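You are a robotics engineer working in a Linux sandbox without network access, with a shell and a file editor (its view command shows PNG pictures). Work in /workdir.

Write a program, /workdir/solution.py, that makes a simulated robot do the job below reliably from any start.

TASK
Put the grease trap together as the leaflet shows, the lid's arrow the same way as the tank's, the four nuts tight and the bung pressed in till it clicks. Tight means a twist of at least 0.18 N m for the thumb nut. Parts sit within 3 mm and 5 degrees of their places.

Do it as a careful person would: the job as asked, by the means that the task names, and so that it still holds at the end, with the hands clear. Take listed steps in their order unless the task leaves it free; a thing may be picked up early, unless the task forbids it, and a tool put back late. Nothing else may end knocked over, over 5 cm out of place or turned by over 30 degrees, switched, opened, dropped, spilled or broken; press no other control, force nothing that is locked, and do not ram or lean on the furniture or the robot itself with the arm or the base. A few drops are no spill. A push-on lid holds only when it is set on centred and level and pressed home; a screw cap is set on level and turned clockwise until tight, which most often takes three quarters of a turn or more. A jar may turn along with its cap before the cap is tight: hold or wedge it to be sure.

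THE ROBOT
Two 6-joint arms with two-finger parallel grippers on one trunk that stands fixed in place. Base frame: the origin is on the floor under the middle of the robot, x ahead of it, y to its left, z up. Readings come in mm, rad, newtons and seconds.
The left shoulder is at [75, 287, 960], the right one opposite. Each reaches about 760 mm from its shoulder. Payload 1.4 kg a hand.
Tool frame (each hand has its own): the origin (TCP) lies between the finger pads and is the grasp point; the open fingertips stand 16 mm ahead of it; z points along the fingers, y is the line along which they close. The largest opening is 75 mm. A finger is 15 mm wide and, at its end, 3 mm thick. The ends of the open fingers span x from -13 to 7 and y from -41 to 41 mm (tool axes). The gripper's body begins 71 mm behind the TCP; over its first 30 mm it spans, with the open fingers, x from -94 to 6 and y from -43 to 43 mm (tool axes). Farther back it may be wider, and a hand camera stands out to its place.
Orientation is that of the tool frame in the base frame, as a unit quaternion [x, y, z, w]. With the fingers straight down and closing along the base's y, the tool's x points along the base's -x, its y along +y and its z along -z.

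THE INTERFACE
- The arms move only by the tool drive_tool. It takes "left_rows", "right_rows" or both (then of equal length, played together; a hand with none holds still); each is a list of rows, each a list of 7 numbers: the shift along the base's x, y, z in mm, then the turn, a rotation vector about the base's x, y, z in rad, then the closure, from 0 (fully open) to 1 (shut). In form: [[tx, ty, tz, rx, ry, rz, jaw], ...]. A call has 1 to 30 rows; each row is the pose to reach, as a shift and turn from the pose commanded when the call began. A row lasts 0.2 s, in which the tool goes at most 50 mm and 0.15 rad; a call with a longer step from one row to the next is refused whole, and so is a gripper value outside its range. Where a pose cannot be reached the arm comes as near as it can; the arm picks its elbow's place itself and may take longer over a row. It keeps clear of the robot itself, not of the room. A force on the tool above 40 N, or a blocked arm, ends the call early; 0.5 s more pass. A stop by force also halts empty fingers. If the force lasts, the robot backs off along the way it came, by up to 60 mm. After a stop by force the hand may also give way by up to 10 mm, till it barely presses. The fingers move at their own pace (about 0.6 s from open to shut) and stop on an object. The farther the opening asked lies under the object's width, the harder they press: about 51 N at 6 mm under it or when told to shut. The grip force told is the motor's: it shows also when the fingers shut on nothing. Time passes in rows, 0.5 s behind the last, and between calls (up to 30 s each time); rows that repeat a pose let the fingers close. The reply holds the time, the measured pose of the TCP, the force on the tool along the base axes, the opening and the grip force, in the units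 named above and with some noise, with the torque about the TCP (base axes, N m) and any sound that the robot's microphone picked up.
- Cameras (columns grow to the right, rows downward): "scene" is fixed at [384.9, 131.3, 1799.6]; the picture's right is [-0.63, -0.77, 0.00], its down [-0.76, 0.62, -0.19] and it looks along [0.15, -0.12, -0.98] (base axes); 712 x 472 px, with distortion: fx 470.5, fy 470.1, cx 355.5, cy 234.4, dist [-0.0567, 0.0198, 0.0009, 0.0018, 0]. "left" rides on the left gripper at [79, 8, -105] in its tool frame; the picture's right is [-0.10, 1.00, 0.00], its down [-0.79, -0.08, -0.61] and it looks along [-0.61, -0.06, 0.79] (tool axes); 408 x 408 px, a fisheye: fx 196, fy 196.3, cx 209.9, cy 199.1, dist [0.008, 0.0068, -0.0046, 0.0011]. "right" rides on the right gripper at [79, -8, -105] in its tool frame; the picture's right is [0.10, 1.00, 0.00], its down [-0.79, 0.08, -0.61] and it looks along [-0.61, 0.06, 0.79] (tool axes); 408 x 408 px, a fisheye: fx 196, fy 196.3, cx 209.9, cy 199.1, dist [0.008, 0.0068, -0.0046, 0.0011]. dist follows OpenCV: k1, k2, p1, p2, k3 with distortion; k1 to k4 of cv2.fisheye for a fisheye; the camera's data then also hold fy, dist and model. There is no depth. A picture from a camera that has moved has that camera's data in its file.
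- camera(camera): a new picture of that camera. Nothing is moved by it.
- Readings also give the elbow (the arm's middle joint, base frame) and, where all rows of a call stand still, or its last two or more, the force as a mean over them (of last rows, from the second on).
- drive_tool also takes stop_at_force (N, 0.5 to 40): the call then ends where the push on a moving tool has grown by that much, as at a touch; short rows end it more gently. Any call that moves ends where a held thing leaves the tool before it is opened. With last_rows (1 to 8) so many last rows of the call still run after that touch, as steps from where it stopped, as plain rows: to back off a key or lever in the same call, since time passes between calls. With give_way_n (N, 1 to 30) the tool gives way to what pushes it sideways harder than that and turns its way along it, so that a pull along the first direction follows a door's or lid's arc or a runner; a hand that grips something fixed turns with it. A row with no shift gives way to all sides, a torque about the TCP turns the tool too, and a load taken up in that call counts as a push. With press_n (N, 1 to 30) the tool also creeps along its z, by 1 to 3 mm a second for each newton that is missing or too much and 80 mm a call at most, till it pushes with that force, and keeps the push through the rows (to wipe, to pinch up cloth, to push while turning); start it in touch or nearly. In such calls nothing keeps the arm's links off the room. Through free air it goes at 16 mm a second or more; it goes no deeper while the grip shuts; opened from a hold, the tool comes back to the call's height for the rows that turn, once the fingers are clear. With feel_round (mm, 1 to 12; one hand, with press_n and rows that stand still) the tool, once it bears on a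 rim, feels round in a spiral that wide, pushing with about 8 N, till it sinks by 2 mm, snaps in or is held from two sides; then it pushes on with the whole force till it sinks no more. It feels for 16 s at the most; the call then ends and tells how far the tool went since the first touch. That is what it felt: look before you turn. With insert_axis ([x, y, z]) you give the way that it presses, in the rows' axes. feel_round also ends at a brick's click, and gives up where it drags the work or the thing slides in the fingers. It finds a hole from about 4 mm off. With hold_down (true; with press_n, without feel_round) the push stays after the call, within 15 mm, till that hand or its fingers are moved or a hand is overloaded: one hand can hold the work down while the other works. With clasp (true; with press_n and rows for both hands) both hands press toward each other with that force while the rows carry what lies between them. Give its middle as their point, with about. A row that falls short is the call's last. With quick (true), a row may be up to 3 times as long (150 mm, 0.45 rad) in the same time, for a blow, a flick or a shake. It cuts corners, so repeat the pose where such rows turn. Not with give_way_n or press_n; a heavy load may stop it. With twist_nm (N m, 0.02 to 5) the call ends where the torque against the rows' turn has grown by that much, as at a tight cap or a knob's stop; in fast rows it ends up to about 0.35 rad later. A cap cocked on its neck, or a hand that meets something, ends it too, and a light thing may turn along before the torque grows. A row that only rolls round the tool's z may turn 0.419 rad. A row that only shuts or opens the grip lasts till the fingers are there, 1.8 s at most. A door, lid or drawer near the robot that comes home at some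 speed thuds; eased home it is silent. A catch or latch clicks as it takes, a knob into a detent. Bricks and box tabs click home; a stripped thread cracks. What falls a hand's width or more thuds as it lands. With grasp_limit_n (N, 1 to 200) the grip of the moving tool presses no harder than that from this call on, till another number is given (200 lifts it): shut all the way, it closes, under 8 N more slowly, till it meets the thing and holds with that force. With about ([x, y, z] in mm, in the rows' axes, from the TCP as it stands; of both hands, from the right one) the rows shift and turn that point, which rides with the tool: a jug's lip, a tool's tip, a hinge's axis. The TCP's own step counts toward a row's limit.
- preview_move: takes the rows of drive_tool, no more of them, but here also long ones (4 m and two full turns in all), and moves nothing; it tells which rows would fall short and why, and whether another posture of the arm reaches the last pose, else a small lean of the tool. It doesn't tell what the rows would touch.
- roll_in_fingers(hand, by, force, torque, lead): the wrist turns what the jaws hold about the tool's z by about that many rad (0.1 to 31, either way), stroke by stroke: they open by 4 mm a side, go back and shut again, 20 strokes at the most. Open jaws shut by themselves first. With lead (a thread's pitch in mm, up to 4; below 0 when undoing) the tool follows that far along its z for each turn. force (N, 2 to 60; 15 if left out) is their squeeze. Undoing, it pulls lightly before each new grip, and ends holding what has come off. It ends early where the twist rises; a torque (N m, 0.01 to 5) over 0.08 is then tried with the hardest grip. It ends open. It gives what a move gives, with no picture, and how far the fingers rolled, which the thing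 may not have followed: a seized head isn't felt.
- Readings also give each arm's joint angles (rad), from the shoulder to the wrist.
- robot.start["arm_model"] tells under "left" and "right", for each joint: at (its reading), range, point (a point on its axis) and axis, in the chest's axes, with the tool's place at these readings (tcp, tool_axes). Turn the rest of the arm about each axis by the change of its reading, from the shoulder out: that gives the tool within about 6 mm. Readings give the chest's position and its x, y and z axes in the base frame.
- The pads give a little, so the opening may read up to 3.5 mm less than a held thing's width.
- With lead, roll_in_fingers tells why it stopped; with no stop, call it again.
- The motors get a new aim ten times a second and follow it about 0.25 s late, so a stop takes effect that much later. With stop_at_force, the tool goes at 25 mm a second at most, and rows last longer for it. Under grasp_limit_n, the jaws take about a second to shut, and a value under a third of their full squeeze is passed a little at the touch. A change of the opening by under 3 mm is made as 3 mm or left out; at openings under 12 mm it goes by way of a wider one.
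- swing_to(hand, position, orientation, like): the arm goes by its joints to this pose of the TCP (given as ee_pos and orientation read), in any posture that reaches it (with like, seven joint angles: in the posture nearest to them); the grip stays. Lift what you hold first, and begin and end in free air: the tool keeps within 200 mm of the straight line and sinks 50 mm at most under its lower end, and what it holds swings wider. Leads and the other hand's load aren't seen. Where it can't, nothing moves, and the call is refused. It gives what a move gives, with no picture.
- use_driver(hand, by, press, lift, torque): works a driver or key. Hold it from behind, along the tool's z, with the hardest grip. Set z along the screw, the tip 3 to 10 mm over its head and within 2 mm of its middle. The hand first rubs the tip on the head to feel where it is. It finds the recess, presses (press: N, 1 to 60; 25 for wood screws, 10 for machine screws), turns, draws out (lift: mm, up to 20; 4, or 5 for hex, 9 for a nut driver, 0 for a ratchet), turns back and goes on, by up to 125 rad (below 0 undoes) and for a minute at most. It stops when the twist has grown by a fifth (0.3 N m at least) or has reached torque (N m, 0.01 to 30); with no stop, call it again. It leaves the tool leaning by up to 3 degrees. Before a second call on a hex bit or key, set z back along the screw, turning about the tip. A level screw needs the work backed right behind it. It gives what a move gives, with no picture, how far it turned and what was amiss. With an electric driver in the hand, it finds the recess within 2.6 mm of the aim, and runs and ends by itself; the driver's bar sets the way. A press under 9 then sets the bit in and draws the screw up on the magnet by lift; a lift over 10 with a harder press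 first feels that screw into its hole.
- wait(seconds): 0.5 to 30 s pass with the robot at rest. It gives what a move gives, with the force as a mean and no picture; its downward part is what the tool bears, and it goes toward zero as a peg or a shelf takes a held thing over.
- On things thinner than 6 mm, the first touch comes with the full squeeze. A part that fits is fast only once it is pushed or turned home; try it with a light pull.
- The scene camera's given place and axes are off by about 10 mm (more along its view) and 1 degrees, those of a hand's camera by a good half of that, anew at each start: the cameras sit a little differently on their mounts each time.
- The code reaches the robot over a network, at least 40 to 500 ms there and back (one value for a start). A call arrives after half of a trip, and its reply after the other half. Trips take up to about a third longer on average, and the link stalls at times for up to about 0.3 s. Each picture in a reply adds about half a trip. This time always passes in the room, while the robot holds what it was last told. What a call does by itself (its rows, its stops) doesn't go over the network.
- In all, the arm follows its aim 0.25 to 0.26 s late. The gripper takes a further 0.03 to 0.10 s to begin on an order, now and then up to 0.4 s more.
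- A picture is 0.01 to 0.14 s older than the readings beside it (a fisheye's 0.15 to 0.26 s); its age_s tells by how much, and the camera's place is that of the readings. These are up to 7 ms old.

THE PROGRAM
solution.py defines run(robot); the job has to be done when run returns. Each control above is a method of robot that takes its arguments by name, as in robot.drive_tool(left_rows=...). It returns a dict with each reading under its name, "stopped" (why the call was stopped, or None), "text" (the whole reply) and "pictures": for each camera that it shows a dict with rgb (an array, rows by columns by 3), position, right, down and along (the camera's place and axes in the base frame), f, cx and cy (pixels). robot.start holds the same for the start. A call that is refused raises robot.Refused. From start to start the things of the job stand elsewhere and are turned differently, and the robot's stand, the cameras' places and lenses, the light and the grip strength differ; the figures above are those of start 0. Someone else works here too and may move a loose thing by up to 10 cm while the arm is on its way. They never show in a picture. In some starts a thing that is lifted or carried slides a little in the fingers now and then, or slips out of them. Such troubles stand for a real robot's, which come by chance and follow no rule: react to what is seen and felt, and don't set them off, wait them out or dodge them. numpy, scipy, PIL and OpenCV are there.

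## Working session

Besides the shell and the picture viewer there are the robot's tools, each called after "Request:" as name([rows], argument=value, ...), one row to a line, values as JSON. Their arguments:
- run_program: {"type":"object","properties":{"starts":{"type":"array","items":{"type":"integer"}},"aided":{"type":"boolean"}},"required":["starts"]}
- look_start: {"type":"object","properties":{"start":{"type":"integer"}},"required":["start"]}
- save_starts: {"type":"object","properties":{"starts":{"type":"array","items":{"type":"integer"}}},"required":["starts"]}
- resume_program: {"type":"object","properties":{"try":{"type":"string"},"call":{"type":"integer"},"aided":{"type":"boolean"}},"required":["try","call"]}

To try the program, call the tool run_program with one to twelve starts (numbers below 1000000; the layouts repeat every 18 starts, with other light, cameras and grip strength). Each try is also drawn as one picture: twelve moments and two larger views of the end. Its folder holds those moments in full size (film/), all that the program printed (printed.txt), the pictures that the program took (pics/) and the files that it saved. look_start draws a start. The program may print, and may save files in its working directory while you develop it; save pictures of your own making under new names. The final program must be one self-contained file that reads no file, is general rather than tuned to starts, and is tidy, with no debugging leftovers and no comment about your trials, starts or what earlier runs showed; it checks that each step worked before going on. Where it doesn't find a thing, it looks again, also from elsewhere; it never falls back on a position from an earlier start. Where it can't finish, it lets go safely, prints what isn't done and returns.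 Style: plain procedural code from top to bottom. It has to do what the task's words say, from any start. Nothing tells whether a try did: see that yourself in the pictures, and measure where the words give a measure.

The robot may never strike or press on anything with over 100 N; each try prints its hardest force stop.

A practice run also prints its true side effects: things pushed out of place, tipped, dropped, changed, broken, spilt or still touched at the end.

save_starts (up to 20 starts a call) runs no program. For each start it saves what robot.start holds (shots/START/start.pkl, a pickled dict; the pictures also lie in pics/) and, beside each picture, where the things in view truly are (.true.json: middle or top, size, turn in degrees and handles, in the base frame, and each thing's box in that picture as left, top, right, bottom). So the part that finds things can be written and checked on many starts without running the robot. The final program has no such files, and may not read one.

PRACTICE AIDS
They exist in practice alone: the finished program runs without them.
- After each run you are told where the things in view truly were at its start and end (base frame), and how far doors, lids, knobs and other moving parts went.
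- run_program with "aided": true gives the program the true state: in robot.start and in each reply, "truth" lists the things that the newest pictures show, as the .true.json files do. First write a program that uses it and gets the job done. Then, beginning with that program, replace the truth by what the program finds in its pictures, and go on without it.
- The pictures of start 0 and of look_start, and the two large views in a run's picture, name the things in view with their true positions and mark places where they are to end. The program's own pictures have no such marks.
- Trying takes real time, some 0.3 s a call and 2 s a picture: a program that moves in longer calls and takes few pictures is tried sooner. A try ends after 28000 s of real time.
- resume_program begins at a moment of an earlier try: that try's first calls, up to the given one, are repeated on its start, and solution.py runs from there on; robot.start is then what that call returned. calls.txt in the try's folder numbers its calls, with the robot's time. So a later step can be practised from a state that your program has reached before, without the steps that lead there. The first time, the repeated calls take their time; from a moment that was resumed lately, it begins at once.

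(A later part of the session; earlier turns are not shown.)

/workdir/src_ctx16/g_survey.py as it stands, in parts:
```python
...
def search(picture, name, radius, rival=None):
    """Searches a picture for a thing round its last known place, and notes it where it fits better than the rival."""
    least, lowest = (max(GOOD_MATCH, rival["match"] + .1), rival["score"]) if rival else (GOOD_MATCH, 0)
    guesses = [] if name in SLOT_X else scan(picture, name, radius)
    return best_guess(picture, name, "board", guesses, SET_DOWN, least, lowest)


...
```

```bash
cd /workdir && cat src/h_grip.py; python3 show.py 088_start253 50 52 103 105 151 s=1 cols=3
```

```text
# ---------------------------------------------------------------- taking and leaving

ALL_ROUND, BOTH_WAYS = np.arange(0, 360, 15) * DEG, (0, np.pi)
PAD = np.array([2., 0, 10])  # the middle of the pads' ends, in the tool's frame
HARDEST = 200
# For each thing: the opening to take it, the openings that hold it, the opening to leave it, its height above the pads.
JAWS = {"strainer": (72, (48, 60), 63, 26), "pipe": (44, (23, 30), 35, 26), "lid": (34, (12, 18), 34, 30),
        "bung": (36, (13, 19), 30, 25), **{name: (26, (1.2, 4.6), 14, 36) for name in SLOT_X},
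        **{nut: (42, (23.5, 30), 42, 25) for nut in NUTS}}
JAWS_ON_HANDLE = (30, (8, 15), 24, 26)  # the strainer, taken by its handle


def grip_at(point, tilt, bearing=0.):
    """The tool's pose that has the pads' ends at a point, fingers tilted toward the bearing."""
    return pose(point, tool_axes(bearing, tilt)) @ pose(-PAD)


def grip_above(height, tilt, bearing=0.):
    """The grip on an upright round thing that keeps the fingertips just above a height."""
    return grip_at((0, 0, height + 4.8 * np.cos(tilt) + 5.4 * np.sin(abs(tilt))), tilt, bearing)


def backed(tool, height):
    """The tool drawn up and back, in the upright plane between its fingers."""
    ahead = unit(np.cross(tool[:3, 1], UP))
    return pose(height * (UP - ahead * np.clip(ahead @ tool[:3, 2], -.5, .5))) @ tool


def hand_room(tool, opening, scene):
    """How near the hand comes to the things of a scene; the parts that its camera cannot watch need more room."""
    fingers = fingers_at(opening)
    unseen = distance(apply(tool, np.vstack([BODY_POINTS, fingers[fingers[:, 0] < -45]])), scene)
    return min(distance(apply(tool, fingers), scene), unseen - 3, unseen / 2.5)


def room_from_above(tool, opening, scene):
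    return min(hand_room(M, opening, scene) for M in (tool, backed(tool, 15), backed(tool, 36), raised(tool, 30)))


def view_room(hand, tool, point, scene):
    """How near the line of sight from the hand's camera to a point comes to the things of a scene."""
    return distance(np.linspace(apply(tool, S.base[hand][:3, 3]), point, 30), scene)


def blind(hand, name, tool, scene):
    """Whether the hand's camera would lose sight of a small thing that stands on the board."""
    return name in SMALL and S.parent[name] == "board" and view_room(hand, tool, apply(stand(name), 12 * UP), scene) < 5


def ease(hand, tool, opening, scene, rise):
    """How well the hand gets to a pose from above; negative if it hardly does."""
    reach = min(reach_margin(hand, tool), reach_margin(hand, raised(tool, rise)) + 3)
    if reach < -10:
        return reach - 100
    room, q = room_from_above(tool, opening, scene), true_joints(hand, tool)[0]
    return (.35 * min(reach, 22) + 3 * min(reach - 6, 0) + 4 * min(room - 4, 0) + .15 * min(room, 20)
            - 2 * abs(q[4] - np.pi / 2) - abs(q[5])
            - 15 * sum(size_of(between(tool, M)) < 14 for M in S.blocked))


def opening_for(name):
    return S.jaws[name][2 if S.parent[name] == "tank" and name != "lid" else 0]


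def stop_short(name, tool, scene):
    """How far above its place a thing must be left to slide on, for the hand to keep clear of the tank."""
    heights = range(0, 40, 2) if name in ("strainer", *SLOT_X) else [0]
    return next((h for h in heights if hand_room(raised(tool, h), S.jaws[name][2], scene) > 2), heights[-1])


def leaving_ease(hand, name, tool, scene, rise):
    short = stop_short(name, tool, scene) if reach_margin(hand, tool) > -10 else 0
    return ease(hand, raised(tool, short), S.jaws[name][2], scene, rise - short) - .5 * short


def stand(name):
    """The pose of a thing if it stood quite upright."""
    return pose(where(name)[:3, 3], rot_z(heading(where(name)[:3, 0])))


def alike_turns(name):
    """The turns about its upright axis after which a thing is as before."""
    return [pose(R=rot_z(turn)) for turn in ((0,) if name == "lid" else ALL_ROUND if name in ROUND else BOTH_WAYS)]


def choose_grip(name, styles, goal, rise):
    """Picks the hand and the style of grip that suit both where the thing is and where it is to go.

    Gives the score, the hand, and the tool's pose on the thing for taking and for leaving.
    A plate may be taken with the little lean that its rack allows."""
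    scene, start, end = obstacles(name), stand(name), where("tank") @ goal
    leans = (0, -2.5, 2.5) if name in SLOT_X and S.parent[name] == "board" else (0,)
    options = []
    for hand in HANDS:
        for style, cost in styles:
            grips = [turn @ style for turn in alike_turns(name)]
            leave, k = max((leaving_ease(hand, name, end @ grip, scene, rise), k) for k, grip in enumerate(grips))
            for lean, grip in product(leans, grips):
                grip = pose(R=rot_y(lean * DEG)) @ grip
                score = ease(hand, start @ grip, opening_for(name), scene, 20) + leave - cost - 1.5 * abs(lean)
                options.append((score - 40 * blind(hand, name, start @ grip, scene), hand, grip, grips[k]))
    plan = max(options, key=lambda option: option[0])  #dev
    log("plan", name, float(plan[0]), plan[1], "lean %.1f" % (plan[2][2, 1] / DEG), apply(plan[2], PAD), np.arccos(-plan[3][2, 2]) / DEG, "take reach/room", round(reach_margin(plan[1], start @ plan[2])), round(hand_room(start @ plan[2], opening_for(name), scene), 1), "short", stop_short(name, end @ plan[3], scene), "leave reach/room", [round(reach_margin(plan[1], raised(end @ plan[3], h))) for h in (0, rise)], round(hand_room(end @ plan[3], S.jaws[name][2], scene), 1))  #dev
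    return max(options, key=lambda option: option[0])


def park(hand):
    bearing = .5 * SIDE[hand]
    travel(hand, pose(shoulder(hand) + rot_z(bearing) @ (250, 0, 60), tool_axes(bearing, 0)))


def look_round(hand, tool):
    """Goes to a viewpoint and gets the hand's bearings from all that stands in view."""
    travel(hand, leaned_into_reach(hand, tool), FULL_OPENING)
    picture = snapshot(hand)
    see_kit(picture)
    for name in obstacles("trunk"):
        see(picture, name, least=.62)
    see_fingers(picture)
    find(picture, "tank")
    return picture


def use(hand):
    """Takes the other hand out of the way and lets this one get its bearings."""
    if S.working != hand and (S.working or np.linalg.norm((where(OTHER[hand]) - where("tank"))[:2, 3]) < 520):
        park(OTHER[hand])
    S.working = hand
    if hand not in S.oriented:
        for k, spot in enumerate([(-40 * SIDE[hand], -130, 290), (40, -60, 240)]):
            spot = apply(where("tank"), spot)
            look_round(hand, pose(spot, tool_axes(heading(spot - shoulder(hand)) - .5 * k * SIDE[hand], 25 * DEG)))
        S.oriented.append(hand)


def in_fingers(hand, name):
    return S.jaw[hand] > .99 and S.jaws[name][1][0] < S.opening[hand] < S.jaws[name][1][1]


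def holds_well(hand, name):
    """Whether the carried thing still lies in the fingers so that it can be brought to its place."""
    goal, rise = S.errand
    grip = inverse(local_pose(name))
    shift = size_of(between(S.grip, grip))
    firm = apply(grip, PAD)[2] < PLATE_HEIGHT[name] - 3 if name in SLOT_X else shift < 13
    planned, now = (leaving_ease(hand, name, where("tank") @ goal @ M, obstacles(name), rise) for M in (S.grip, grip))
    log("  holds", float(shift), apply(grip, PAD), float(planned), float(now))  #dev
    return shift < 4 or firm and now > planned - 12


def see_load(picture):
    """Checks that the carried thing lies in the fingers as before, and notes it if it has slid down or swung."""
    hand = picture["camera"]
    name, before, change = held_by(hand), S.cov.copy(), None
    still, pads = try_fit(picture, name)[0], inverse(local_pose(name)) @ pose(PAD)
    slide = (0, 0, min(7, SHAPES[name]["edges"][:, 2].max() / 5), 0, 0, 0)
    swing = (2, .1, 2, .1 * DEG, (2.5 + np.hypot(*pads[:2, 3]) / 15) * DEG, .1 * DEG)
    top = still["score"] if still else 0
    for sigma, frame, doubt in ((slide, np.eye(4), 3), (swing, pads, 10)):
        loosen(name, sigma, frame)
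        fit, seen, H = try_fit(picture, name)
        log("  load", name, *["(%d %.2f %.1f %s)" % (f["count"], f["match"], f["score"], between(seen, f["pose"]) * (1, 1, 1, 57, 57, 57)) for f in (still, fit) if f])  #dev
        if fit and fit["match"] > .6 and fit["score"] - doubt > top:
            step = between(seen, fit["pose"])
            if step[2] < -1.5 or sigma is swing and size_of(step) > 2:
                top, change = fit["score"] - doubt, (S.cov.copy(), fit, seen, H)
    S.cov = change[0] if change else before
    if change:
        log("  SLID", between(change[2], change[1]["pose"]) * (1, 1, 1, 57, 57, 57))  #dev
        absorb(hand, name, *change[1:])
        tell(name)  #dev
        if not holds_well(hand, name):
            raise Trouble(f"the {name} has shifted in the fingers")


def show_plate(hand, name):
    """A hand's camera sees its plate only edge on, so the other hand's camera looks how it lies in the fingers."""
    other, spot = OTHER[hand], apply(where("tank"), (0, -40, 165))
    facing = rot_z(heading(spot - shoulder(hand)) - .3 * SIDE[hand] - np.pi / 2)
    move(hand, leaned_into_reach(hand, raised(where(hand), .7 * (spot - where(name)[:3, 3])[2])))
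    travel(hand, leaned_into_reach(hand, pose(spot, facing) @ inverse(local_pose(name))))
    confirm(hand, "tank")
    way = (spot - shoulder(other)) * (1, 1, 0)
    viewpoint = spot - unit(way) * max(170, np.linalg.norm(way) - 540) + 100 * UP
    try:
        for tilt in (25, 50):
            picture = look_round(other, pose(viewpoint, tool_axes(heading(way), tilt * DEG)))
        watch(hand)
        still = try_fit(picture, name)[0]  #dev
        log("shown", *((still["count"], float(still["match"]), float(still["score"])) if still else ()))  #dev
        before, sigma = local_pose(name), (.3, 8, 8, 6 * DEG, .5 * DEG, .5 * DEG)
        swings = [pose(PAD, rot_y(angle * DEG)) @ pose(-PAD) for angle in range(-48, 49, 16)]
        for shifts in ((0,), range(-75, 76, 25)):
            guesses = [where(hand) @ swing @ before @ pose((0, y, 0)) for swing in swings for y in shifts]
            found = best_guess(picture, name, hand, guesses, sigma, GOOD_MATCH, 0)
            if found and size_of(between(before, local_pose(name))) < 5:
                break
        log("  SLID" if np.linalg.norm(between(before, local_pose(name)) * (1, 1, 1, 57, 57, 57)) > 5 else "  shown off", between(before, local_pose(name)) * (1, 1, 1, 57, 57, 57))  #dev
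        tell(name)  #dev
    finally:
        park(other)


def watch(hand, *names, load=True):
    """Looks at the tank, which a touch may have shifted, at the named things, and at what the hand carries."""
    loosen("tank", (.4, .4, 0, 0, 0, .1 * DEG))
    found = look(hand, "tank", *names)
    name = held_by(hand)
    if name and not in_fingers(hand, name):
        raise Trouble(f"the {name} has left the fingers")
    if name and load and name not in SLOT_X:
        see_load(S.picture)
    tell(name) if name else 0  #dev
    return found


def check_arrow(picture):
    """The lid's outline fits both ways round; its label tells which way the arrow points."""
    turned = pose(R=rot_z(np.pi))
    fits = [try_fit(picture, "lid", label)[0] for label in (LID_LABEL, placed(turned, LID_LABEL))]
    if all(fits) and fits[1]["match"] > fits[0]["match"] + .5:
        put("lid", S.parent["lid"], where("lid") @ turned)
        raise Trouble("the lid lies the other way round")


def confirm(hand, name):
    """Makes sure that a thing is where it is thought to be, before the hand closes in on it."""
    for camera in (hand, "scene"):
        picture = snapshot(camera)
        see_kit(picture)
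        if name != "tank":
            see(picture, "tank", least=GOOD_MATCH)
        before = where(name)
        found = find(picture, name)
        if found is False:
            seek(hand, name)
            raise Trouble(f"the {name} was not where it was thought to be")
        if np.linalg.norm(between(before, where(name)) * (1, 1, 1, 0, 0, 60 * (name not in ROUND))) > 20:
            raise Trouble(f"the {name} has moved")
        if name == "lid":
            check_arrow(picture)
        if found:
            return


def close_in(hand, name, grip, opening, hover):
    """Brings the open fingers round a thing, to a tool pose given in its frame."""
    use(hand)
    loosen(name, (1, 1, 0, 0, 2 * DEG * (name in SLOT_X), .5 * DEG))
    travel(hand, leaned_into_reach(hand, raised(backed(stand(name) @ grip, hover), 30)), opening)
    confirm(hand, name)
    move(hand, backed(stand(name) @ grip, hover), 10)
    confirm(hand, name)
    settle(hand, backed(stand(name) @ grip, hover), 1.5, 4)
    tell(name) if name != "tank" else 0  #dev
    move(hand, stand(name) @ grip, 8)
    get_round(hand, name, grip)


def get_round(hand, name, grip):
    """Corrects by sight the pose of the open fingers round a thing."""
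    for _ in range(3):
        look(hand, "board", *sorted({"tank", name}, key=lambda other: other == name))
        log("closing in", between(stand(name) @ grip, where(hand)) * (1, 1, 1, 57, 57, 57), *rd(hand))  #dev
        if (np.array(miss(hand, stand(name) @ grip, PAD)) < (1.2, 1.8, .018)).all():
            break
        settle(hand, stand(name) @ grip, 1, 1.5, .015, PAD)
    log("closed in", between(stand(name) @ grip, where(hand)) * (1, 1, 1, 57, 57, 57))  #dev
    if max(miss(hand, stand(name) @ grip, PAD)) > 6:
        S.blocked.append(stand(name) @ grip)
        raise Trouble("the fingers do not get to their grip")


def lift_out(hand, name):
    """Lifts the thing just gripped straight up, pulling a little harder while it sticks."""
    start, foot = where(hand), where(name)[2, 3]
    for pull in (0, 1.5, 3, 5):
        drive(hand, pressing(hand, line(where(hand), raised(start, 26), 5), pull * UP, where(name)[:3, 3]))
        log("lifted", float(pull), where(name)[2, 3] - foot, between(raised(start, 26), where(hand)) * (1, 1, 1, 57, 57, 57), *rd(hand))  #dev
        if where(name)[2, 3] > foot + 20:
            return True
    return False


def grasp(hand, name, grip, leave):
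    """Shuts the fingers on a thing, notes how it lies between them and lifts it a little."""
    lies, support, place = inverse(where(hand)) @ stand(name) @ grip, S.parent[name], where(name)
    set_jaws(hand, 0, HARDEST)
    log("shut", *rd(hand))  #dev
    if not in_fingers(hand, name):
        raise Trouble(f"the {name} is not in the fingers")
    lies = pose(lies[:3, 3] * (1, 0, 1), rot_y(turn_vector(lies[:3, :3])[1]))
    put(name, hand, where(hand) @ lies @ inverse(leave), np.zeros(6))
    loosen(name, (.7, .3, .7, .5 * DEG, .7 * DEG, .5 * DEG), leave @ pose(PAD))
    S.grip = leave
    if not lift_out(hand, name) or not in_fingers(hand, name):
        put(name, support, place)
        raise Trouble(f"the {name} does not come up")


def grip_anew(hand, name):
    """Stands a plate that has shifted on the board, lets it settle between slack fingers and grips it afresh."""
    def worth(spot):
        view = view_room(hand, spot @ S.grip, apply(spot, (0, -40, 20)), scene)
        return ease(hand, spot @ S.grip, 12, scene, 30) + min(view, 4)

    scene, crept = obstacles(name), apply(inverse(local_pose(name)), PAD) - apply(S.grip, PAD)
    spot = max((where("board") @ pose(xyz) @ turn for xyz in PLATE_SPOTS for turn in alike_turns(name)), key=worth)
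    log("spot", apply(inverse(where("board")), spot[:3, 3]), float(worth(spot)))  #dev
    swing = turn_vector((S.grip @ local_pose(name))[:3, :3])[0]
    corner = np.array([0, -np.copysign(HALF_PLATE, swing), 0])
    place = inverse(where("tank")) @ spot @ pose(corner, rot_x(swing)) @ pose(-corner)
    carry(hand, name, raised(place, 35))
    line_up(hand, name, raised(place, 14), 2, .03)
    guide(hand, name, [raised(place, -2)])
    watch(hand)
    middle = apply(where(name), corner) - spot[:3, :3] @ corner
    put(name, "board", on_ground(middle, heading(spot[:3, 0])), (1, 6, .3, .2 * DEG, 4 * DEG, 2 * DEG))
    tool = where(name) @ pose((0, crept[1], 0)) @ S.grip
    try:
        for _ in range(8):
            step = raised(tool, max(where(hand)[2, 3] - tool[2, 3] - 10, 0))
            poses = line(where(hand), step, 4) + [step] * 3
            drive(hand, pressing(hand, poses, -2 * UP, apply(step, PAD)), grasp_limit_n=2)
            log("slack", between(tool, where(hand)) * (1, 1, 1, 57, 57, 57), float(where(hand)[2, 3] - tool[2, 3]), *rd(hand))  #dev
            if where(hand)[2, 3] < tool[2, 3] + 5:
                break
        drive(hand, [wanted_joints(hand, where(hand))] * 4, [1, 1, closure(12), closure(12)])
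        get_round(hand, "tank", inverse(where("tank")) @ where(name) @ S.grip)
        tell(name)  #dev
    finally:
        grasp(hand, name, S.grip, S.grip)


def set_back(hand, name):
    """Sets the carried thing down on the board."""
    scene = obstacles(name)
    places = [inverse(where("tank")) @ where("board") @ SPARE_PLACE[name] @ turn for turn in alike_turns(name)]
    place = max(places, key=lambda place: ease(hand, tool_for(name, place), S.jaws[name][0], scene, 25))
    travel(hand, leaned_into_reach(hand, tool_for(name, raised(place, 28))))
    look(hand, "board", "tank")
    for height in (8, -3):
        move(hand, leaned_into_reach(hand, tool_for(name, raised(place, height))), 5)
    put(name, "board", on_ground(where(name)[:3, 3], heading(where(name)[:3, 0])), SET_DOWN)
    let_go(hand, S.jaws[name][0], 40)


def rake_out(name):
    """Sweeps a small thing out from under the tank's flange with the shut fingers, leaned away from the wall."""
    spot = apply(inverse(where("tank")), where(name)[:3, 3])
    inward = pose(R=where("tank")[:3, :3] @ rot_z(heading(np.clip(spot[:2], -WALL, WALL) - spot[:2])))
    scene, options = obstacles(name), []
    for hand, side, turn, tilt, lean, depth in product(HANDS, (1, -1), (60, 75, 90, 105), (-5, 10, 25, 40),
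                                                       (25, 30, 35, 40), (10, 13, 17, 22)):
        axes = rot_z(side * turn * DEG) @ rot_x(-side * lean * DEG) @ tool_axes(0, tilt * DEG)
        flank = rot_z((turn - 90) * DEG)[:, 0]
        behind = np.array([depth, 3 + 22 * flank[1], 15])
        points = [(depth - 35, -28, 50), (depth, -28, 15), behind, behind - (depth + 30) * flank]
        path = [inward @ pose(np.multiply(p, (1, side, 1)), axes) @ pose(-PAD) for p in points]
        poses = [pose(where(name)[:3, 3]) @ M for M in path]
        reach = min(reach_margin(hand, M) for M in poses)
        room = min(hand_room(M, 0, scene) for M in poses) if reach > -4 else -np.inf
        if room > -4:
            options.append((min(reach, 20) / 4 + 6 * min(room - 3.5, 0) + depth - .2 * lean, hand, path))
            options[-1] += ((side, turn, tilt, lean, depth, round(reach), round(room, 1)),)  #dev
    if not options:
        raise Trouble(f"no hand gets behind the {name}")
    log("rake", spot, *[(round(o[0], 1), o[1], o[3]) for o in sorted(options, key=lambda option: -option[0])[:2]])  #dev
    options = [o[:3] for o in options]  #dev
    _, hand, path = max(options, key=lambda option: option[0])
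    use(hand)
    travel(hand, pose(where(name)[:3, 3]) @ path[0], 0)
    confirm(hand, name)
    move(hand, pose(where(name)[:3, 3]) @ path[1], 7)
    for _ in range(2):
        look(hand, "board", "tank", name)
        settle(hand, pose(where(name)[:3, 3]) @ path[1], 1, 1.5, .02, PAD)
    poses = [pose(where(name)[:3, 3]) @ M for M in path]
    tell(name)  #dev
    drive(hand, commands_along(hand, way_through(poses[1:], 5)))
    put(name, "board", on_ground(apply(where(hand), PAD) + 21 * unit((poses[3] - poses[2])[:3, 3]), 0), SET_DOWN)
    move(hand, leaned_into_reach(hand, raised(where(hand), 35)), 7)
    find(snapshot(hand), name)
    tell(name)  #dev


def take(name, styles, goal, rise):
    """Picks a thing up and tells with which hand.  One that is held already gets a new grip if it needs one."""
    hand, S.errand = S.parent[name], (goal, rise)
    if hand in HANDS:
        if name in SLOT_X or S.setbacks % 2 and holds_well(hand, name):
            return hand
        set_back(hand, name)
    score, hand, grip, leave = choose_grip(name, styles, goal, rise)
    if hand not in S.oriented:
        use(hand)
        score, hand, grip, leave = choose_grip(name, styles, goal, rise)
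    near_tank = (abs(apply(inverse(where("tank")), where(name)[:3, 3])[:2]) < WALL + 68).all()
    if name in SMALL and S.parent[name] == "board" and near_tank:
        tool, scene = stand(name) @ grip, obstacles("trunk", "board", *set(SMALL) & set(riders("board")))
        if room_from_above(tool, opening_for(name), scene) < 2 or blind(hand, name, tool, scene):
            rake_out(name)
            raise Trouble(f"the {name} stood too near the tank")
    if score < -100:
        raise Trouble(f"no hand reaches both the {name} and its place")
    close_in(hand, name, grip, opening_for(name), S.jaws[name][3])
    checkpoint("round " + name)  #dev
    support = S.parent[name]
    grasp(hand, name, grip, leave)
    if support == "board" and name not in SLOT_X:
        move(hand, leaned_into_reach(hand, backed(where(hand), 12)), 7)
        look(hand, "board", name)
        see_load(S.picture)
    tell(name)  #dev
    checkpoint("took " + name)  #dev
    return hand


def tool_for(name, place):
    """The tool's pose that has the carried thing at a place in the tank's frame."""
    return where("tank") @ place @ inverse(local_pose(name))


def off(name, place):
    """How far a thing is from a place in the tank's frame: level, in height, and in tilt."""
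    gap = between(where("tank") @ place, where(name))
    return np.hypot(gap[0], gap[1]), gap[2], np.hypot(gap[3], gap[4])


def carry(hand, name, place):
    """Carries the thing to a place in the tank's frame and makes sure that the tank is still there."""
    travel(hand, leaned_into_reach(hand, tool_for(name, place)))
    confirm(hand, "tank")


def line_up(hand, name, place, level, angle, load=True):
    """Lowers the carried thing to a place and corrects it by sight."""
    watch(hand, load=load)
    guide(hand, name, [place], 7)
    for _ in range(4):
        watch(hand, load=load)
        aim, point = tool_for(name, place), local_pose(name)[:3, 3]
        if (np.array(miss(hand, aim, point)) <= (1.2 * level, 3.5, 1.2 * angle)).all():
            break
        settle(hand, aim, level, 3, angle, point)


def guide(hand, name, places, step=5, spot=(0, 0, 0), push=(0, 0, 0)):
    """Leads the carried thing through places, with a push (N) at a spot of it; places and push in the tank's frame."""
    poses = way_through([where(hand)] + [tool_for(name, place) for place in places], step) or [where(hand)]
    spots = [apply(tool @ local_pose(name), spot) for tool in poses]
    drive(hand, pressing(hand, poses, where("tank")[:3, :3] @ push, spots))


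def pressing(hand, poses, forces, spots):
    """Joint commands that follow the poses and push at a spot with a force (N); both may vary from pose to pose."""
    forces, spots = (np.broadcast_to(v, (len(poses), 3)) for v in (forces, spots))
    return [q + arm_jacobian(hand, q, spot)[:3].T @ force / 1000 / STIFFNESS
            for q, force, spot in zip(commands_along(hand, poses), forces, spots)]


def jiggle(hand, name, place, spot, force, size, turn=0., rows=28, push=(0, 0, 0)):
    """Presses a spot of the carried thing down and rubs it to and fro about its place, to find a hole or a slot."""
    tool, at = tool_for(name, place), apply(where("tank") @ place, spot)
    t = np.arange(1, rows + 1)
    fade = np.minimum(1, (rows - t) / 3)
    angle = heading(where("tank")[:3, 0]) + (RANDOM.uniform(0, 7) + .27 * t) * (name not in SLOT_X)
    shifts = np.c_[np.cos(angle), np.sin(angle), 0 * t] * (size * fade * np.sin(t * np.pi / 4))[:, None]
    yaws = turn * fade * np.sin(.6 * t)
    poses = [pose(at + shift, rot_z(yaw)) @ pose(-at) @ tool for shift, yaw in zip(shifts, yaws)]
    ways = unit(np.diff(shifts, axis=0, prepend=0))
    drive(hand, pressing(hand, poses, force * (.3 * ways - UP) + where("tank")[:3, :3] @ push, at + shifts))


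def let_go(hand, opening, rise):
    """Eases off whatever push there is, opens the fingers and draws the hand up."""
    tool = where(hand)
    drive(hand, [wanted_joints(hand, tool)] * 3, [S.jaw[hand], closure(opening), closure(opening)])
    move(hand, leaned_into_reach(hand, raised(tool, rise)), 7)


def leave_thing(hand, name, rise=35):
    """Lets go of the thing in or on the tank."""
    put(name, "tank", where(name), (.8, .8, 1.2, .7 * DEG, .7 * DEG, .7 * DEG))
    let_go(hand, S.jaws[name][2], rise)


def seated(hand, name, goal, level=2.5, height=4.5):
    """Looks whether a thing that was let go sits in its place."""
    found = watch(hand, name)[name]
    tell(name)  #dev
    log("left", found, np.array(off(name, goal)) * (1, 1, 57))  #dev
    return found is not False and (np.array(off(name, goal)) < (level, height, 4 * DEG)).all()


def check_seat(hand, name, goal, **tolerance):
    if not seated(hand, name, goal, **tolerance):
        raise Trouble(f"the {name} does not sit in its place")


def check_inside(hand, name, goal, sigma, **tolerance):
    """Looks into the tank from one side of a thing and, if that leaves doubt, from the other."""
    for shift in (-30, 100):
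        put(name, "tank", where("tank") @ goal, sigma)
        spot = apply(where("tank"), (goal[0, 3] + shift * SIDE[hand], -30, 200))
        travel(hand, leaned_into_reach(hand, pose(spot, tool_axes(heading(spot - shoulder(hand)), 20 * DEG))))
        if seated(hand, name, goal, **tolerance):
            return
    raise Trouble(f"the {name} does not sit in its place")


def recover():
    """After a step went wrong, trusts the bearings less and brings the working hand into a safe state."""
    hand = S.working
    if hand is None:
        return
    S.cov[SLOTS[hand, "offset"], SLOTS[hand, "offset"]] += .003 ** 2 * np.eye(6)
    loosen("tank", (1.5, 1.5, 0, 0, 0, .4 * DEG))
    name = held_by(hand)
    if name and not in_fingers(hand, name):
        last = where(name)
        put(name, "board", on_ground(last[:3, 3], heading(last[:3, 0])))
        let_go(hand, max(S.jaws[name][2], 20), 50)
        seek(hand, name)
    elif name:
        move(hand, leaned_into_reach(hand, raised(where(hand), 20)), 7)
    else:
        let_go(hand, S.opening[hand] + 12 * (S.jaw[hand] > .99), 50)
```

View /workdir/v/a.png

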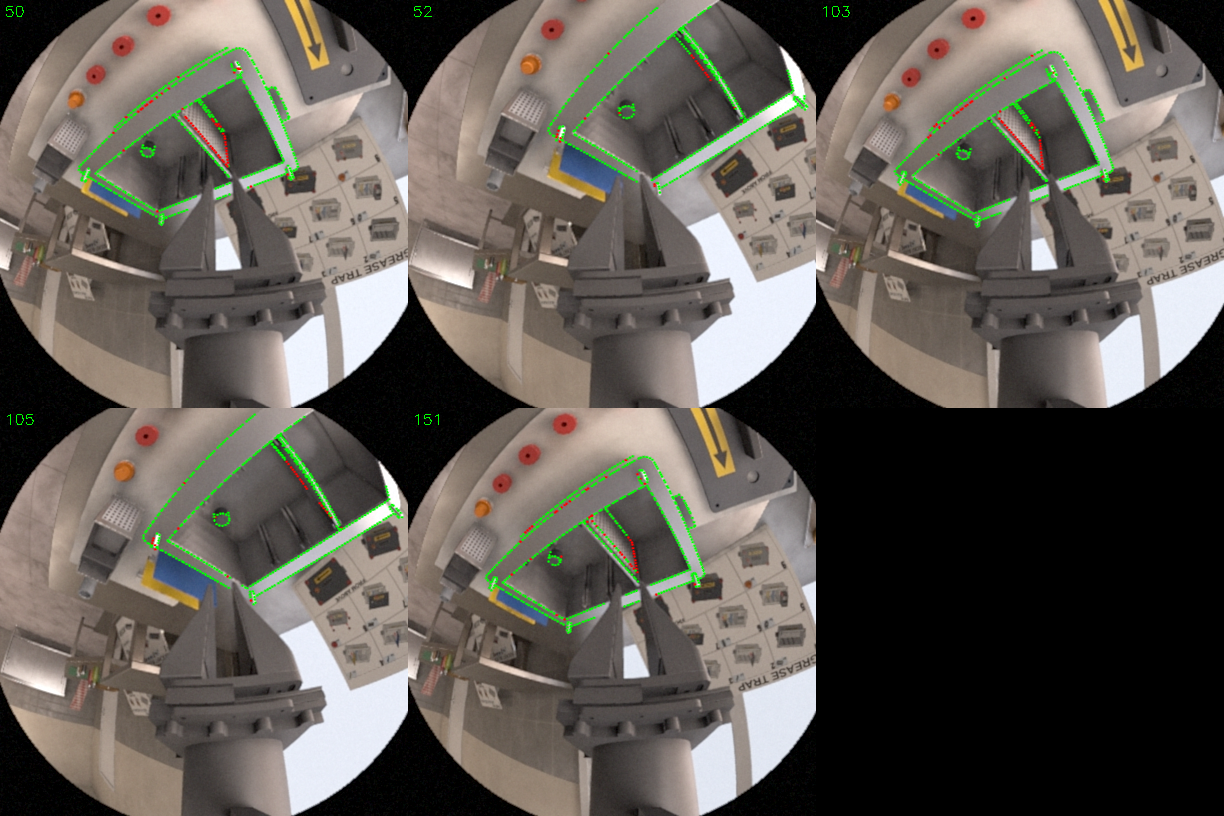

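```bash
cd /workdir && cat src/e_filter.py; cat src/g_survey.py
```

```text
# ---------------------------------------------------------------- what is known, and how well

S = SimpleNamespace()  # the state of the run
ARM_SIGMA = {"base": np.array([13, 13, 10, .015, .015, .015]), "offset": np.full(6, .05), "gain": np.full(6, .008),
             "sag": np.array([.01, 3, 4, 8, 8, .01]) / 1000, "backlash": np.full(6, .001), "give": np.full(6, .03),
             "play": np.array([1.3, 1.2, 1.3, 2, 2.5, 2.5]) / 1000, "tool": np.array([1, 1, 2, .008, .008, .001]),
             "mount": np.array([4, 4, 8.5, .008, .008, .008])}
JOINT_ERRORS = ("offset", "gain", "sag", "backlash", "give", "play")
MIDDLE_JOINTS = np.array([0, .6, 1.3, .7, 1.57, 0])
SLOTS = {key: slice(6 * k, 6 * k + 6) for k, key in enumerate(
    [(hand, what) for hand in HANDS for what in ARM_SIGMA] + ["scene", *SHAPES])}
GOOD_MATCH = .7
ON_SUPPORT = (2, 2, .3, .2 * DEG, .2 * DEG, 1 * DEG)
SET_DOWN = (3.5, 3.5, .5, .3 * DEG, .3 * DEG, 2 * DEG)


class Trouble(Exception):
    """A step did not work; the text says what went wrong."""


def reset_slot(key, sigma):
    k = SLOTS[key]
    S.x[k], S.cov[k, :], S.cov[:, k] = 0, 0, 0
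    S.cov[k, k] = np.diag(np.square(sigma))


def take_reply(reply):
    """Notes the readings; the play of a joint that has moved is less well known."""
    S.reply = reply
    for hand in HANDS:
        read = pose(reply[hand + "_ee_pos"], Rotation.from_quat(reply[hand + "_orientation"]).as_matrix())
        q = np.array(reply[hand + "_joint angles"])[[0, 1, 3, 4, 5, 6]]
        tool = arm_chain(hand, q)[0]
        trust = np.array([8, 8, 8, 1200, 1200, 1200.])
        gap = np.r_[read[:3, 3] - tool[:3, 3], turn_vector(read[:3, :3] @ tool[:3, :3].T)] * trust
        J = arm_jacobian(hand, q) * trust[:, None]
        q = q + np.linalg.solve(J.T @ J + 1000. ** 2 * np.eye(6), J.T @ gap)
        k, keep = SLOTS[hand, "play"], np.exp(-np.maximum(abs(q - S.q.get(hand, q)) - .001, 0) / .1)
        S.x[k] *= keep
        S.cov[k, :] *= keep[:, None]
        S.cov[:, k] *= keep
        S.cov[k, k] += np.diag((1 - keep ** 2) * ARM_SIGMA["play"] ** 2)
        S.q[hand], S.opening[hand] = q, reply[hand + "_opening"]
        S.read[hand] = read
        S.aim.setdefault(hand, read)
        S.lag[hand] = trailing(hand)


def held_by(hand):
    return next((name for name, parent in S.parent.items() if parent == hand), None)


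def load_torque(hand, q):
    """Joint torques (N m) from the weight of what the hand carries."""
    name = held_by(hand)
    if name is None:
        return np.zeros(6)
    middle = apply(arm_chain(hand, q)[0], local_pose(name)[:3, 3])
    return -WEIGHT[name] / 1000 * arm_jacobian(hand, q, middle)[2]


def trailing(hand):
    """How far each joint trails its command, beyond what the load explains."""
    return arm_joints(hand, S.aim[hand])[0] - S.q[hand] + load_torque(hand, S.q[hand]) / STIFFNESS


def joint_error(hand, q, x, lag):
    """How far the true joint angles lie from the readings q, while the joints trail their commands by the lag."""
    offset, gain, sag, backlash, give, play = (x[SLOTS[hand, what]] for what in JOINT_ERRORS)
    torque = own_weight_torque(hand, q) + load_torque(hand, q)
    return offset + gain * (q - MIDDLE_JOINTS) + sag * torque + backlash * np.tanh(lag / .003) + give * lag + play


def base_error(hand, x):
    return pose(shoulder(hand)) @ nudge(x[SLOTS[hand, "base"]]) @ pose(-shoulder(hand))


def true_joints(hand, tool):
    """The true joint angles and the arm's stretch for a true pose of the tool."""
    tool = inverse(base_error(hand, S.x)) @ tool @ inverse(nudge(S.x[SLOTS[hand, "tool"]]))
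    return arm_joints(hand, tool, .26)


def local_pose(name, x=None):
    return S.base[name] @ nudge((S.x if x is None else x)[SLOTS[name]])


def where(name, x=None):
    """The true pose, in the base frame, of a thing or of a hand's tool."""
    x = S.x if x is None else x
    if name in HANDS:
        q = S.q[name] + joint_error(name, S.q[name], x, S.lag[name])
        return base_error(name, x) @ arm_chain(name, q)[0] @ nudge(x[SLOTS[name, "tool"]])
    parent = S.parent[name]
    return local_pose(name, x) if parent is None else where(parent, x) @ local_pose(name, x)


def camera_at(camera, x=None):
    x = S.x if x is None else x
    if camera == "scene":
        return S.base["scene"] @ nudge(x[SLOTS["scene"]])
    return where(camera, x) @ S.base[camera] @ nudge(x[SLOTS[camera, "mount"]])


def put(name, parent, world_pose, sigma=ON_SUPPORT):
    """Notes that a thing now stands on, or is held by, the parent."""
    base = world_pose if parent is None else inverse(where(parent)) @ world_pose
    S.parent[name], S.base[name] = parent, base
    reset_slot(name, sigma)


def loosen(name, sigma, frame=np.eye(4)):
    """Allows that a thing has shifted since it was last seen; sigma is meant in the given frame of the thing."""
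    R = frame[:3, :3]
    A = np.block([[R, np.cross(frame[:3, 3], R.T).T], [np.zeros((3, 3)), R]]) * sigma
    S.cov[SLOTS[name], SLOTS[name]] += A @ A.T


def linearise(camera, name, x):
    """The pose of a thing in a camera's frame, and how it changes with the state."""
    keys, link = ["scene"] if camera == "scene" else [(camera, what) for what in ARM_SIGMA], name
    while link is not None:
        keys += [(link, what) for what in ARM_SIGMA] if link in HANDS else [link]
        link = S.parent.get(link)
    seen = inverse(camera_at(camera, x)) @ where(name, x)
    H = np.zeros((6, len(x)))
    for i in {i for key in keys for i in range(SLOTS[key].start, SLOTS[key].stop)}:
        shifted = x.copy()
        shifted[i] += 1e-5
        H[:, i] = between(seen, inverse(camera_at(camera, shifted)) @ where(name, shifted)) / 1e-5
    return seen, H


def absorb(camera, name, fit, seen, H, doubt=1):
    """Kalman update by one fit, which is never trusted beyond a small floor."""
    floor = np.diag(np.square([.25, .25, .25, .002, .002, .002])) * doubt ** 2
    soften = np.linalg.inv(np.eye(6) + fit["information"] @ floor)
    information, pull = soften @ fit["information"], soften @ fit["pull"]
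    x = S.x
    for again in (True, False):
        gain = S.cov @ H.T @ np.linalg.inv(np.eye(6) + information @ H @ S.cov @ H.T)
        away = between(seen, fit["pose"])
        x = S.x + gain @ (information @ (away + H @ (x - S.x)) + pull)
        if not again or np.linalg.norm(away[3:]) < .02:
            break
        seen, H = linearise(camera, name, x)
    S.x, S.cov = x, S.cov - gain @ information @ H @ S.cov
    S.cov = (S.cov + S.cov.T) / 2


# ---------------------------------------------------------------- looking

def snapshot(camera):
    """A picture; if a hand's camera has crept on since the last readings, another one after a pause."""
    for _ in range(3):
        picture = {**S.robot.camera(camera=camera)["pictures"][camera], "camera": camera}
        if camera == "scene":
            break
        mount = inverse(S.read[camera]) @ camera_pose(picture)
        crept = size_of(between(S.mount[camera], mount), 200)
        S.mount[camera] = S.mount[camera] @ nudge(between(S.mount[camera], mount) * (.3 if crept < 2.5 else .05))
        if crept < 1.6:
            break
        log("crept", float(crept))  #dev
        take_reply(S.robot.wait(seconds=.5))
    return picture


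def blockers(camera, skip):
    """The solids, in the camera's frame, of the hands and of all things but the skipped ones.

    A carried thing is grown a little, so that its outline is not taken for an edge that lies just behind it."""
    eye = camera_at(camera)
    solids = [(planes - (0, 0, 0, 1.2 * (S.parent[name] in HANDS))) @ inverse(where(name)) @ eye
              for name in S.parent if name not in (*skip, "trunk") for planes in SHAPES[name]["solids"]]
    if camera == "scene":
        solids += [planes @ eye for hand in HANDS for planes in arm_solids(hand, S.q[hand])]
    else:
        solids += [planes @ inverse(where(hand)) @ eye
                   for hand in HANDS if hand not in skip for planes in gripper_solids(S.opening[hand])]
    return solids


def try_fit(picture, name, part=None, skip=()):
    """Fits a thing where it is expected, without yet believing the result."""
    camera = picture["camera"]
    seen, H = linearise(camera, name, S.x)
    cov = H @ S.cov @ H.T + np.diag(np.square([.3, .3, .3, .002, .002, .002]))
    if name == "tank" and S.closed:
        part, skip = CLOSED_TANK, ["lid"]
    if name == "strainer" and S.parent[name] == "tank":
        part = STRAINER_IN_TANK
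    fit = fit_shape(picture, part or SHAPES[name], seen, cov, blockers(camera, (name, *skip)))
    return fit, seen, H


def see(picture, name, part=None, skip=(), least=.55, doubt=1):
    """Updates the state from a thing in a picture.  True if it is there, None if too little of it could show."""
    fit, seen, H = try_fit(picture, name, part, skip)
    if fit is None or name == "tank" and S.parent["lid"] in HANDS and fit["count"] < 45:
        return None
    if fit["match"] < least:
        return False
    absorb(picture["camera"], name, fit, seen, H, doubt)
    return True


def see_again(picture, name, **how):
    """Like see, but if a thing fits poorly, allows for more play in the arm and tries again."""
    found = see(picture, name, least=GOOD_MATCH, **how)
    if found is False:
        if picture["camera"] in HANDS:
            k = SLOTS[picture["camera"], "play"]
            S.cov[k, k] += np.diag(np.square(3 * ARM_SIGMA["play"]))
        found = see(picture, name, least=.6, **how)
    return found


def see_kit(picture):
    """Gets a camera's bearings, roughly from the board and all on it as one shape, then from the board's edges."""
    to_board = inverse(where("board"))
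    places = {name: to_board @ where(name) for name in BOARD_PLACE if S.parent[name] not in HANDS}
    see_again(picture, "board", part=kit_shape(places), skip=["board", *places], doubt=3)
    see(picture, "board", least=GOOD_MATCH)


def see_fingers(picture):
    hand = picture["camera"]
    return see(picture, hand, finger_outline(S.opening[hand]), skip=SHAPES, least=.74)


def look(hand, *names):
    """Takes a picture with a hand's camera and fits the named things; tells which were found."""
    picture = snapshot(hand)
    found = {name: see_kit(picture) if name == "board" else see_again(picture, name) if name == "tank"
             else see(picture, name) for name in names}
    if held_by(hand) is None and S.opening[hand] > 35 and S.finger_looks[hand] < 6:
        S.finger_looks[hand] += bool(see_fingers(picture))
    S.picture = picture
    return found


# ---------------------------------------------------------------- finding the kit

def begin(robot):
    S.robot, S.x, S.cov = robot, np.zeros(6 * len(SLOTS)), np.zeros((6 * len(SLOTS),) * 2)
    S.q, S.lag, S.opening, S.aim, S.read, S.mount, S.parent, S.adrift = ({} for _ in range(8))
    S.finger_looks, S.working, S.oriented = {hand: 0 for hand in HANDS}, None, []
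    S.first_axes, S.blocked, S.jaws, S.closed = {}, [], dict(JAWS), False
    take_reply(robot.start)
    S.jaw = {hand: closure(S.opening[hand]) for hand in HANDS}
    pictures = {camera: {**picture, "camera": camera} for camera, picture in robot.start["pictures"].items()}
    S.base = {"scene": camera_pose(pictures["scene"])}
    reset_slot("scene", (8, 8, 15, .015, .015, .015))
    put("trunk", None, np.eye(4), np.zeros(6))
    for hand in HANDS:
        for what, sigma in ARM_SIGMA.items():
            reset_slot((hand, what), sigma)
        S.x[SLOTS[hand, "backlash"]] = np.array([-2.3, -.9, -.4, -.4, -.5, -.5]) / 1000
        S.x[SLOTS[hand, "give"]] = -.05
        S.base[hand] = S.mount[hand] = inverse(S.aim[hand]) @ camera_pose(pictures[hand])
        for doubt in (1, 1.5, 2):
            reset_slot((hand, "mount"), doubt * ARM_SIGMA["mount"])
            if see_fingers(pictures[hand]):
                break
    return pictures["scene"]


def colour_maps(picture):
    """How red, orange, yellow and blue each pixel is, from 0 to 1, whatever the light."""
    r, g, b = np.moveaxis(np.log(cv2.GaussianBlur(picture["rgb"], (0, 0), .7).astype(np.float32) + 12), 2, 0)
    warm, cool = r - g - np.median(r - g), g - b - np.median(g - b)
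    maps = {RED: (warm - 1.3 * abs(cool) - .15) / .25, ORANGE: np.minimum(warm - .15, cool - .25) / .15,
            YELLOW: (cool - 1.5 * abs(warm - .1) - .3) / .25, BLUE: np.minimum(-warm - .1, -cool - .15) / .15}
    return {colour: np.clip(m, 0, 1) for colour, m in maps.items()}


def board_guesses(picture, height):
    """Poses of the board that put the coloured parts on the picture's coloured patches, best first."""
    maps, to_camera, cell = colour_maps(picture), inverse(camera_at("scene")), 5
    x, y = np.meshgrid(np.arange(-100, 1200, cell), np.arange(-1000, 1000, cell), indexing="ij")
    spots = [(RED, nut, (0, 0, 16)) for nut in NUTS] + [
        (ORANGE, "bung", (0, 0, 16)), (YELLOW, "lid", (-40, -45, 6)), (YELLOW, "lid", (40, -45, 6)),
        (YELLOW, "weir", (0, 0, 60)), (BLUE, "baffle", (0, -35, 75)), (BLUE, "baffle", (0, 35, 75))]
    layers = []
    for colour, name, point in spots:
        spot = apply(BOARD_PLACE[name], point)
        uv = project(picture, apply(to_camera, np.stack([x, y, np.full(x.shape, height + spot[2])], -1)))
        layer = cv2.remap(cv2.dilate(maps[colour], np.ones((3, 3))), uv.astype(np.float32), None, cv2.INTER_LINEAR)
        layers.append((spot, cv2.GaussianBlur(layer, (0, 0), 1.2)))
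    guesses = []
    for yaw in np.arange(0, 360, 2) * DEG:
        total = 0
        for spot, layer in layers:
            shift = rot_z(yaw) @ spot / cell
            total = total + cv2.warpAffine(layer, np.array([[1, 0, -shift[1]], [0, 1, -shift[0]]]), layer.shape[::-1])
        k = np.argmax(total)
        guesses.append((total.flat[k], pose((x.flat[k], y.flat[k], height), rot_z(yaw))))
    best = []
    for score, M in sorted(guesses, key=lambda guess: -guess[0]):
        if all(np.linalg.norm(between(M, other) * (1, 1, 1, 0, 0, 300)) > 60 for other in best):
            best.append(M)
    return best[:3]


def find_board(picture):
    """Finds the board with its parts in a picture of the scene camera."""
    kit, sigma, fits = kit_shape(BOARD_PLACE), (12, 12, 20, .1 * DEG, .1 * DEG, 2.5 * DEG), []
    for guess in board_guesses(picture, 750):
        put("board", None, guess, sigma)
        fit = try_fit(picture, "board", kit)[0]
        fits += [(fit["score"], guess)] if fit else []
    if not fits:
        return False
    put("board", None, max(fits, key=lambda fit: fit[0])[1], sigma)
    if not see(picture, "board", kit, least=.5):
        return False
    for name, place in BOARD_PLACE.items():
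        put(name, "board", where("board") @ place)
    S.table = where("board")[2, 3] - TABLE_BELOW_BOARD
    return True


# ---------------------------------------------------------------- finding a thing that is not where it was

SMALL = ["bung", *NUTS]
ROUND = ["pipe", *SMALL]


def ground(point):
    """The height of the board, or else of the table, under a point."""
    x, y, _ = apply(inverse(where("board")), point)
    on_board = abs(x) < 360 and abs(y) < 140
    return apply(where("board"), (x, y, 0 if on_board else -TABLE_BELOW_BOARD))[2]


def on_ground(point, turn):
    """The pose of a thing that stands upright on the board or the table under a point."""
    board = where("board")[:3, :3]
    return pose((*point[:2], ground(point)), board @ rot_z(turn - heading(board[:, 0])))


def edge_layer(picture, x, y, z):
    """The picture's colour gradients as they would lie on a level plane."""
    X = apply(inverse(camera_at(picture["camera"])), np.stack([x, y, np.full(x.shape, z)], -1))
    uv = project(picture, X)
    flat = cv2.remap(picture["rgb"], uv.astype(np.float32), None, cv2.INTER_LINEAR).astype(np.float32)
    inside = in_picture(picture, X, uv)[..., None]
    return [cv2.Sobel(flat, -1, *order) / 8 * inside for order in ((0, 1), (1, 0))]


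def edge_response(layer, angle, colour):
    """Where the layer has an edge that faces the given way, from 0 to 1."""
    c, s = np.cos(angle), np.sin(angle)
    across, along = c * layer[0] + s * layer[1], c * layer[1] - s * layer[0]
    e = np.maximum(-across @ colour, 0) if any(colour) else np.linalg.norm(across, axis=2)
    e = np.maximum(e - np.linalg.norm(along, axis=2), 0).astype(np.float32)
    return cv2.dilate(e * e / (e * e + 5 ** 2), np.ones((3, 3)))


def scan(picture, name, radius):
    """Upright poses round the last known place that put the thing's upper edges on edges of the picture."""
    edges = SHAPES[name]["edges"]
    edges = edges[edges[:, 8] > .9]
    edges = edges[::len(edges) // 90 + 1]
    centre, size, cell = where(name)[:3, 3], np.hypot(edges[:, 0], edges[:, 1]).max(), 2
    inner, border = int(radius / cell), int(size / cell) + 2
    x, y = centre[:2, None, None] + cell * np.mgrid[-inner - border:inner + border, -inner - border:inner + border]
    turns = heading(where(name)[:3, 0]) + (np.zeros(1) if name in ROUND else np.arange(-90 * DEG, 90 * DEG, 5 / size))
    guesses = []
    for height in {round(ground(centre + (*shift, 0))) for shift in [(0, 0), *circle(radius, sides=8)]}:
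        layers, responses = {z: edge_layer(picture, x, y, height + z) for z in set(edges[:, 2].round())}, {}
        best, best_turn = np.zeros((2, 2 * inner, 2 * inner))
        for turn in turns:
            total = 0
            for e in placed(pose(R=rot_z(turn)), shape([edges]))["edges"]:
                key = round(e[2]), round(heading(e[9:12]) / (15 * DEG)) % 24, tuple(e[16:19])
                if key not in responses:
                    responses[key] = edge_response(layers[key[0]], key[1] * 15 * DEG, key[2])
                i, j = border + np.rint(e[:2] / cell).astype(int)
                total = total + responses[key][i:i + 2 * inner, j:j + 2 * inner]
            best_turn[total > best], best = turn, np.maximum(best, total)
        best = cv2.GaussianBlur(best, (0, 0), .7)
        for i, j in np.argwhere((best == cv2.dilate(best, np.ones((7, 7)))) & (best > .3 * len(edges))):
            spot = (x[i + border, j + border], y[i + border, j + border], height)
            guesses.append((best[i, j], pose(spot, rot_z(best_turn[i, j]))))
    scene, points = obstacles(name, *riders(name)), edges[:, :3] * (1, 1, .7)
    guesses = [M for _, M in sorted(guesses, key=lambda guess: -guess[0])[:40] if abs(ground(M[:3, 3]) - M[2, 3]) < 4]
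    return [M for M in guesses if distance(apply(M, points), scene) > 3][:6]


def riders(name):
    return [other for other, parent in S.parent.items() if parent == name]


def best_guess(picture, name, parent, guesses, sigma, least, lowest):
    """Notes a thing at the guessed pose that fits best, if any has the least match and the lowest score."""
    known, trials = (S.parent[name], S.base[name], S.x.copy(), S.cov.copy()), []
    for guess in guesses:
        put(name, parent, guess, sigma)
        fit = try_fit(picture, name)[0]
        log("  guess", name, guess[:3, 3], heading(guess[:3, 0]) / DEG, *((fit["count"], float(fit["match"]), float(fit["score"])) if fit else ()))  #dev
        if fit and fit["match"] > least and fit["score"] > lowest and fit["count"] > 11:
            trials.append((fit["score"], guess))
        S.parent[name], S.base[name], S.x, S.cov = known[0], known[1], known[2].copy(), known[3].copy()
    if trials:
        put(name, parent, max(trials, key=lambda trial: trial[0])[1], sigma)
        see(picture, name)
    return bool(trials)


def search(picture, name, radius, rival=None):
    """Searches a picture for a thing round its last known place, and notes it where it fits better than the rival."""
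    least, lowest = (max(GOOD_MATCH, rival["match"] + .1), rival["score"]) if rival else (GOOD_MATCH, 0)
    guesses = [] if name in SLOT_X else scan(picture, name, radius)
    return best_guess(picture, name, "board", guesses, SET_DOWN, least, lowest)


def find(picture, name):
    """Like see, but a thing that fits poorly where it was is searched for round there."""
    fit = try_fit(picture, name)[0]
    if fit and fit["match"] < GOOD_MATCH and S.parent[name] == "board" and search(picture, name, 130, fit):
        return True
    return see(picture, name)


def seek(hand, name):
    """Looks for a thing from above, from several places, and last with the scene camera."""
    centre = where(name)[:3, 3] * (1, 1, 0) + (S.table + 270) * UP
    bearing = heading(centre - shoulder(hand))
    for shift, turn in [((-40, 0), 0), ((-60, 90), -.5), ((-60, -90), .5), ((-160, 0), 0), (None, 0)]:
        if shift is None:
            park(hand)
            picture = snapshot("scene")
        else:
            spot = centre + rot_z(bearing) @ (*shift, 0)
            outward = (spot - shoulder(hand)) * (1, 1, 0)
            spot += unit(outward) * (np.clip(np.linalg.norm(outward), 250, 560) - np.linalg.norm(outward))
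            travel(hand, leaned_into_reach(hand, pose(spot, tool_axes(bearing + turn, 30 * DEG))))
            picture = snapshot(hand)
        see_kit(picture)
        if name != "tank":
            find(picture, "tank")
        if see(picture, name, least=GOOD_MATCH - .1 * (name in SLOT_X)) or search(picture, name, 160 if shift else 300):
            return
    raise Trouble(f"the {name} is not to be seen")
```

```bash
cd /workdir && cat > s77.py <<'E'
import glob,re,collections,sys
C=collections.Counter()
for f in sorted(glob.glob('runs/0[78]*/dev.txt')):
    L=open(f).read().split('\n')
    if len(L)<300: continue
    seq=collections.defaultdict(list)
    for i,l in enumerate(L):
        m=re.match(r'\[(\d+)\] left (\w+) \[(.*)\]',l)
        if m:
            t=re.search(r'truth (screen|baffle|weir|strainer) \[([^\]]*)\]',L[i-1])
            if t: seq[t.group(1)].append((m.group(2),[float(x) for x in m.group(3).split()],float(t.group(2).split()[2])))
    for k,v in seq.items():
        C[k,'runs']+=1
        bad=[x for x in v if x[0]=='False' or x[1][1]>4.5 or x[1][2]>4]
        if bad or any(x[2]>19 for x in v): print(f.split('/')[1],k,v)
print(C)
E
python3 s77.py | cut -c1-330
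```

```text
074_start195 weir [('False', [0.0, 0.0, 0.0], 18.0), ('True', [1.7, 1.5, 2.2], 18.0)]
074_start205 weir [('False', [0.0, -0.0, 0.0], 18.0), ('True', [0.2, 0.0, 0.2], 18.0)]
078_start209 screen [('False', [0.0, 0.0, 0.0], 18.0), ('True', [0.4, 0.3, 0.4], 18.0)]
078_start216 screen [('False', [0.0, 0.0, 0.0], 18.0), ('True', [1.1, -1.4, 1.0], 18.0)]
080_start234 screen [('False', [0.0, 0.0, 0.0], 18.0), ('True', [0.3, -0.5, 1.2], 18.0)]
087_start241 weir [('False', [0.0, 0.0, 0.0], 18.0), ('True', [0.7, -0.1, 0.9], 18.0)]
087_start245 screen [('False', [0.0, -0.0, 0.0], 18.0), ('True', [0.2, 0.7, 0.3], 18.0)]
087_start245 weir [('False', [0.0, 0.0, 0.0], 18.0), ('True', [0.4, 0.9, 0.2], 18.0)]
087_start249 weir [('False', [0.0, 0.0, 0.0], 18.0), ('True', [1.7, 0.9, 1.9], 18.0)]
087_start251 weir [('False', [0.0, 0.0, 0.0], 18.0), ('True', [0.1, 0.2, 0.1], 18.0)]
088_start253 screen [('False', [0.0, 0.0, 0.0], 18.0), ('True', [0.2, 6.6, 0.3], 18.0), ('False', [0.0, 0.0, 0.0], 18.0), ('True', [0.4, 5.5, 0.5], 18.0), ('True', [0.1, -2.1, 1.3], 18.0)]
088_start253 weir [('False', [0.0, 0.0, 0.0], 18.0), ('True', [0.9, 0.6, 1.2], 18.0)]
088_start255 weir [('False', [0.0, 0.0, 0.0], 18.0), ('True', [0.0, 0.3, 0.0], 18.0)]
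088_start261 screen [('False', [0.0, 0.0, 0.0], 18.0), ('True', [0.6, -0.4, 1.1], 18.0)]
088_start264 weir [('False', [0.0, -0.0, 0.0], 18.0), ('True', [1.1, 1.1, 1.1], 18.0)]
Counter({('screen', 'runs'): 59, ('baffle', 'runs'): 59, ('weir', 'runs'): 59, ('strainer', 'runs'): 59})
```

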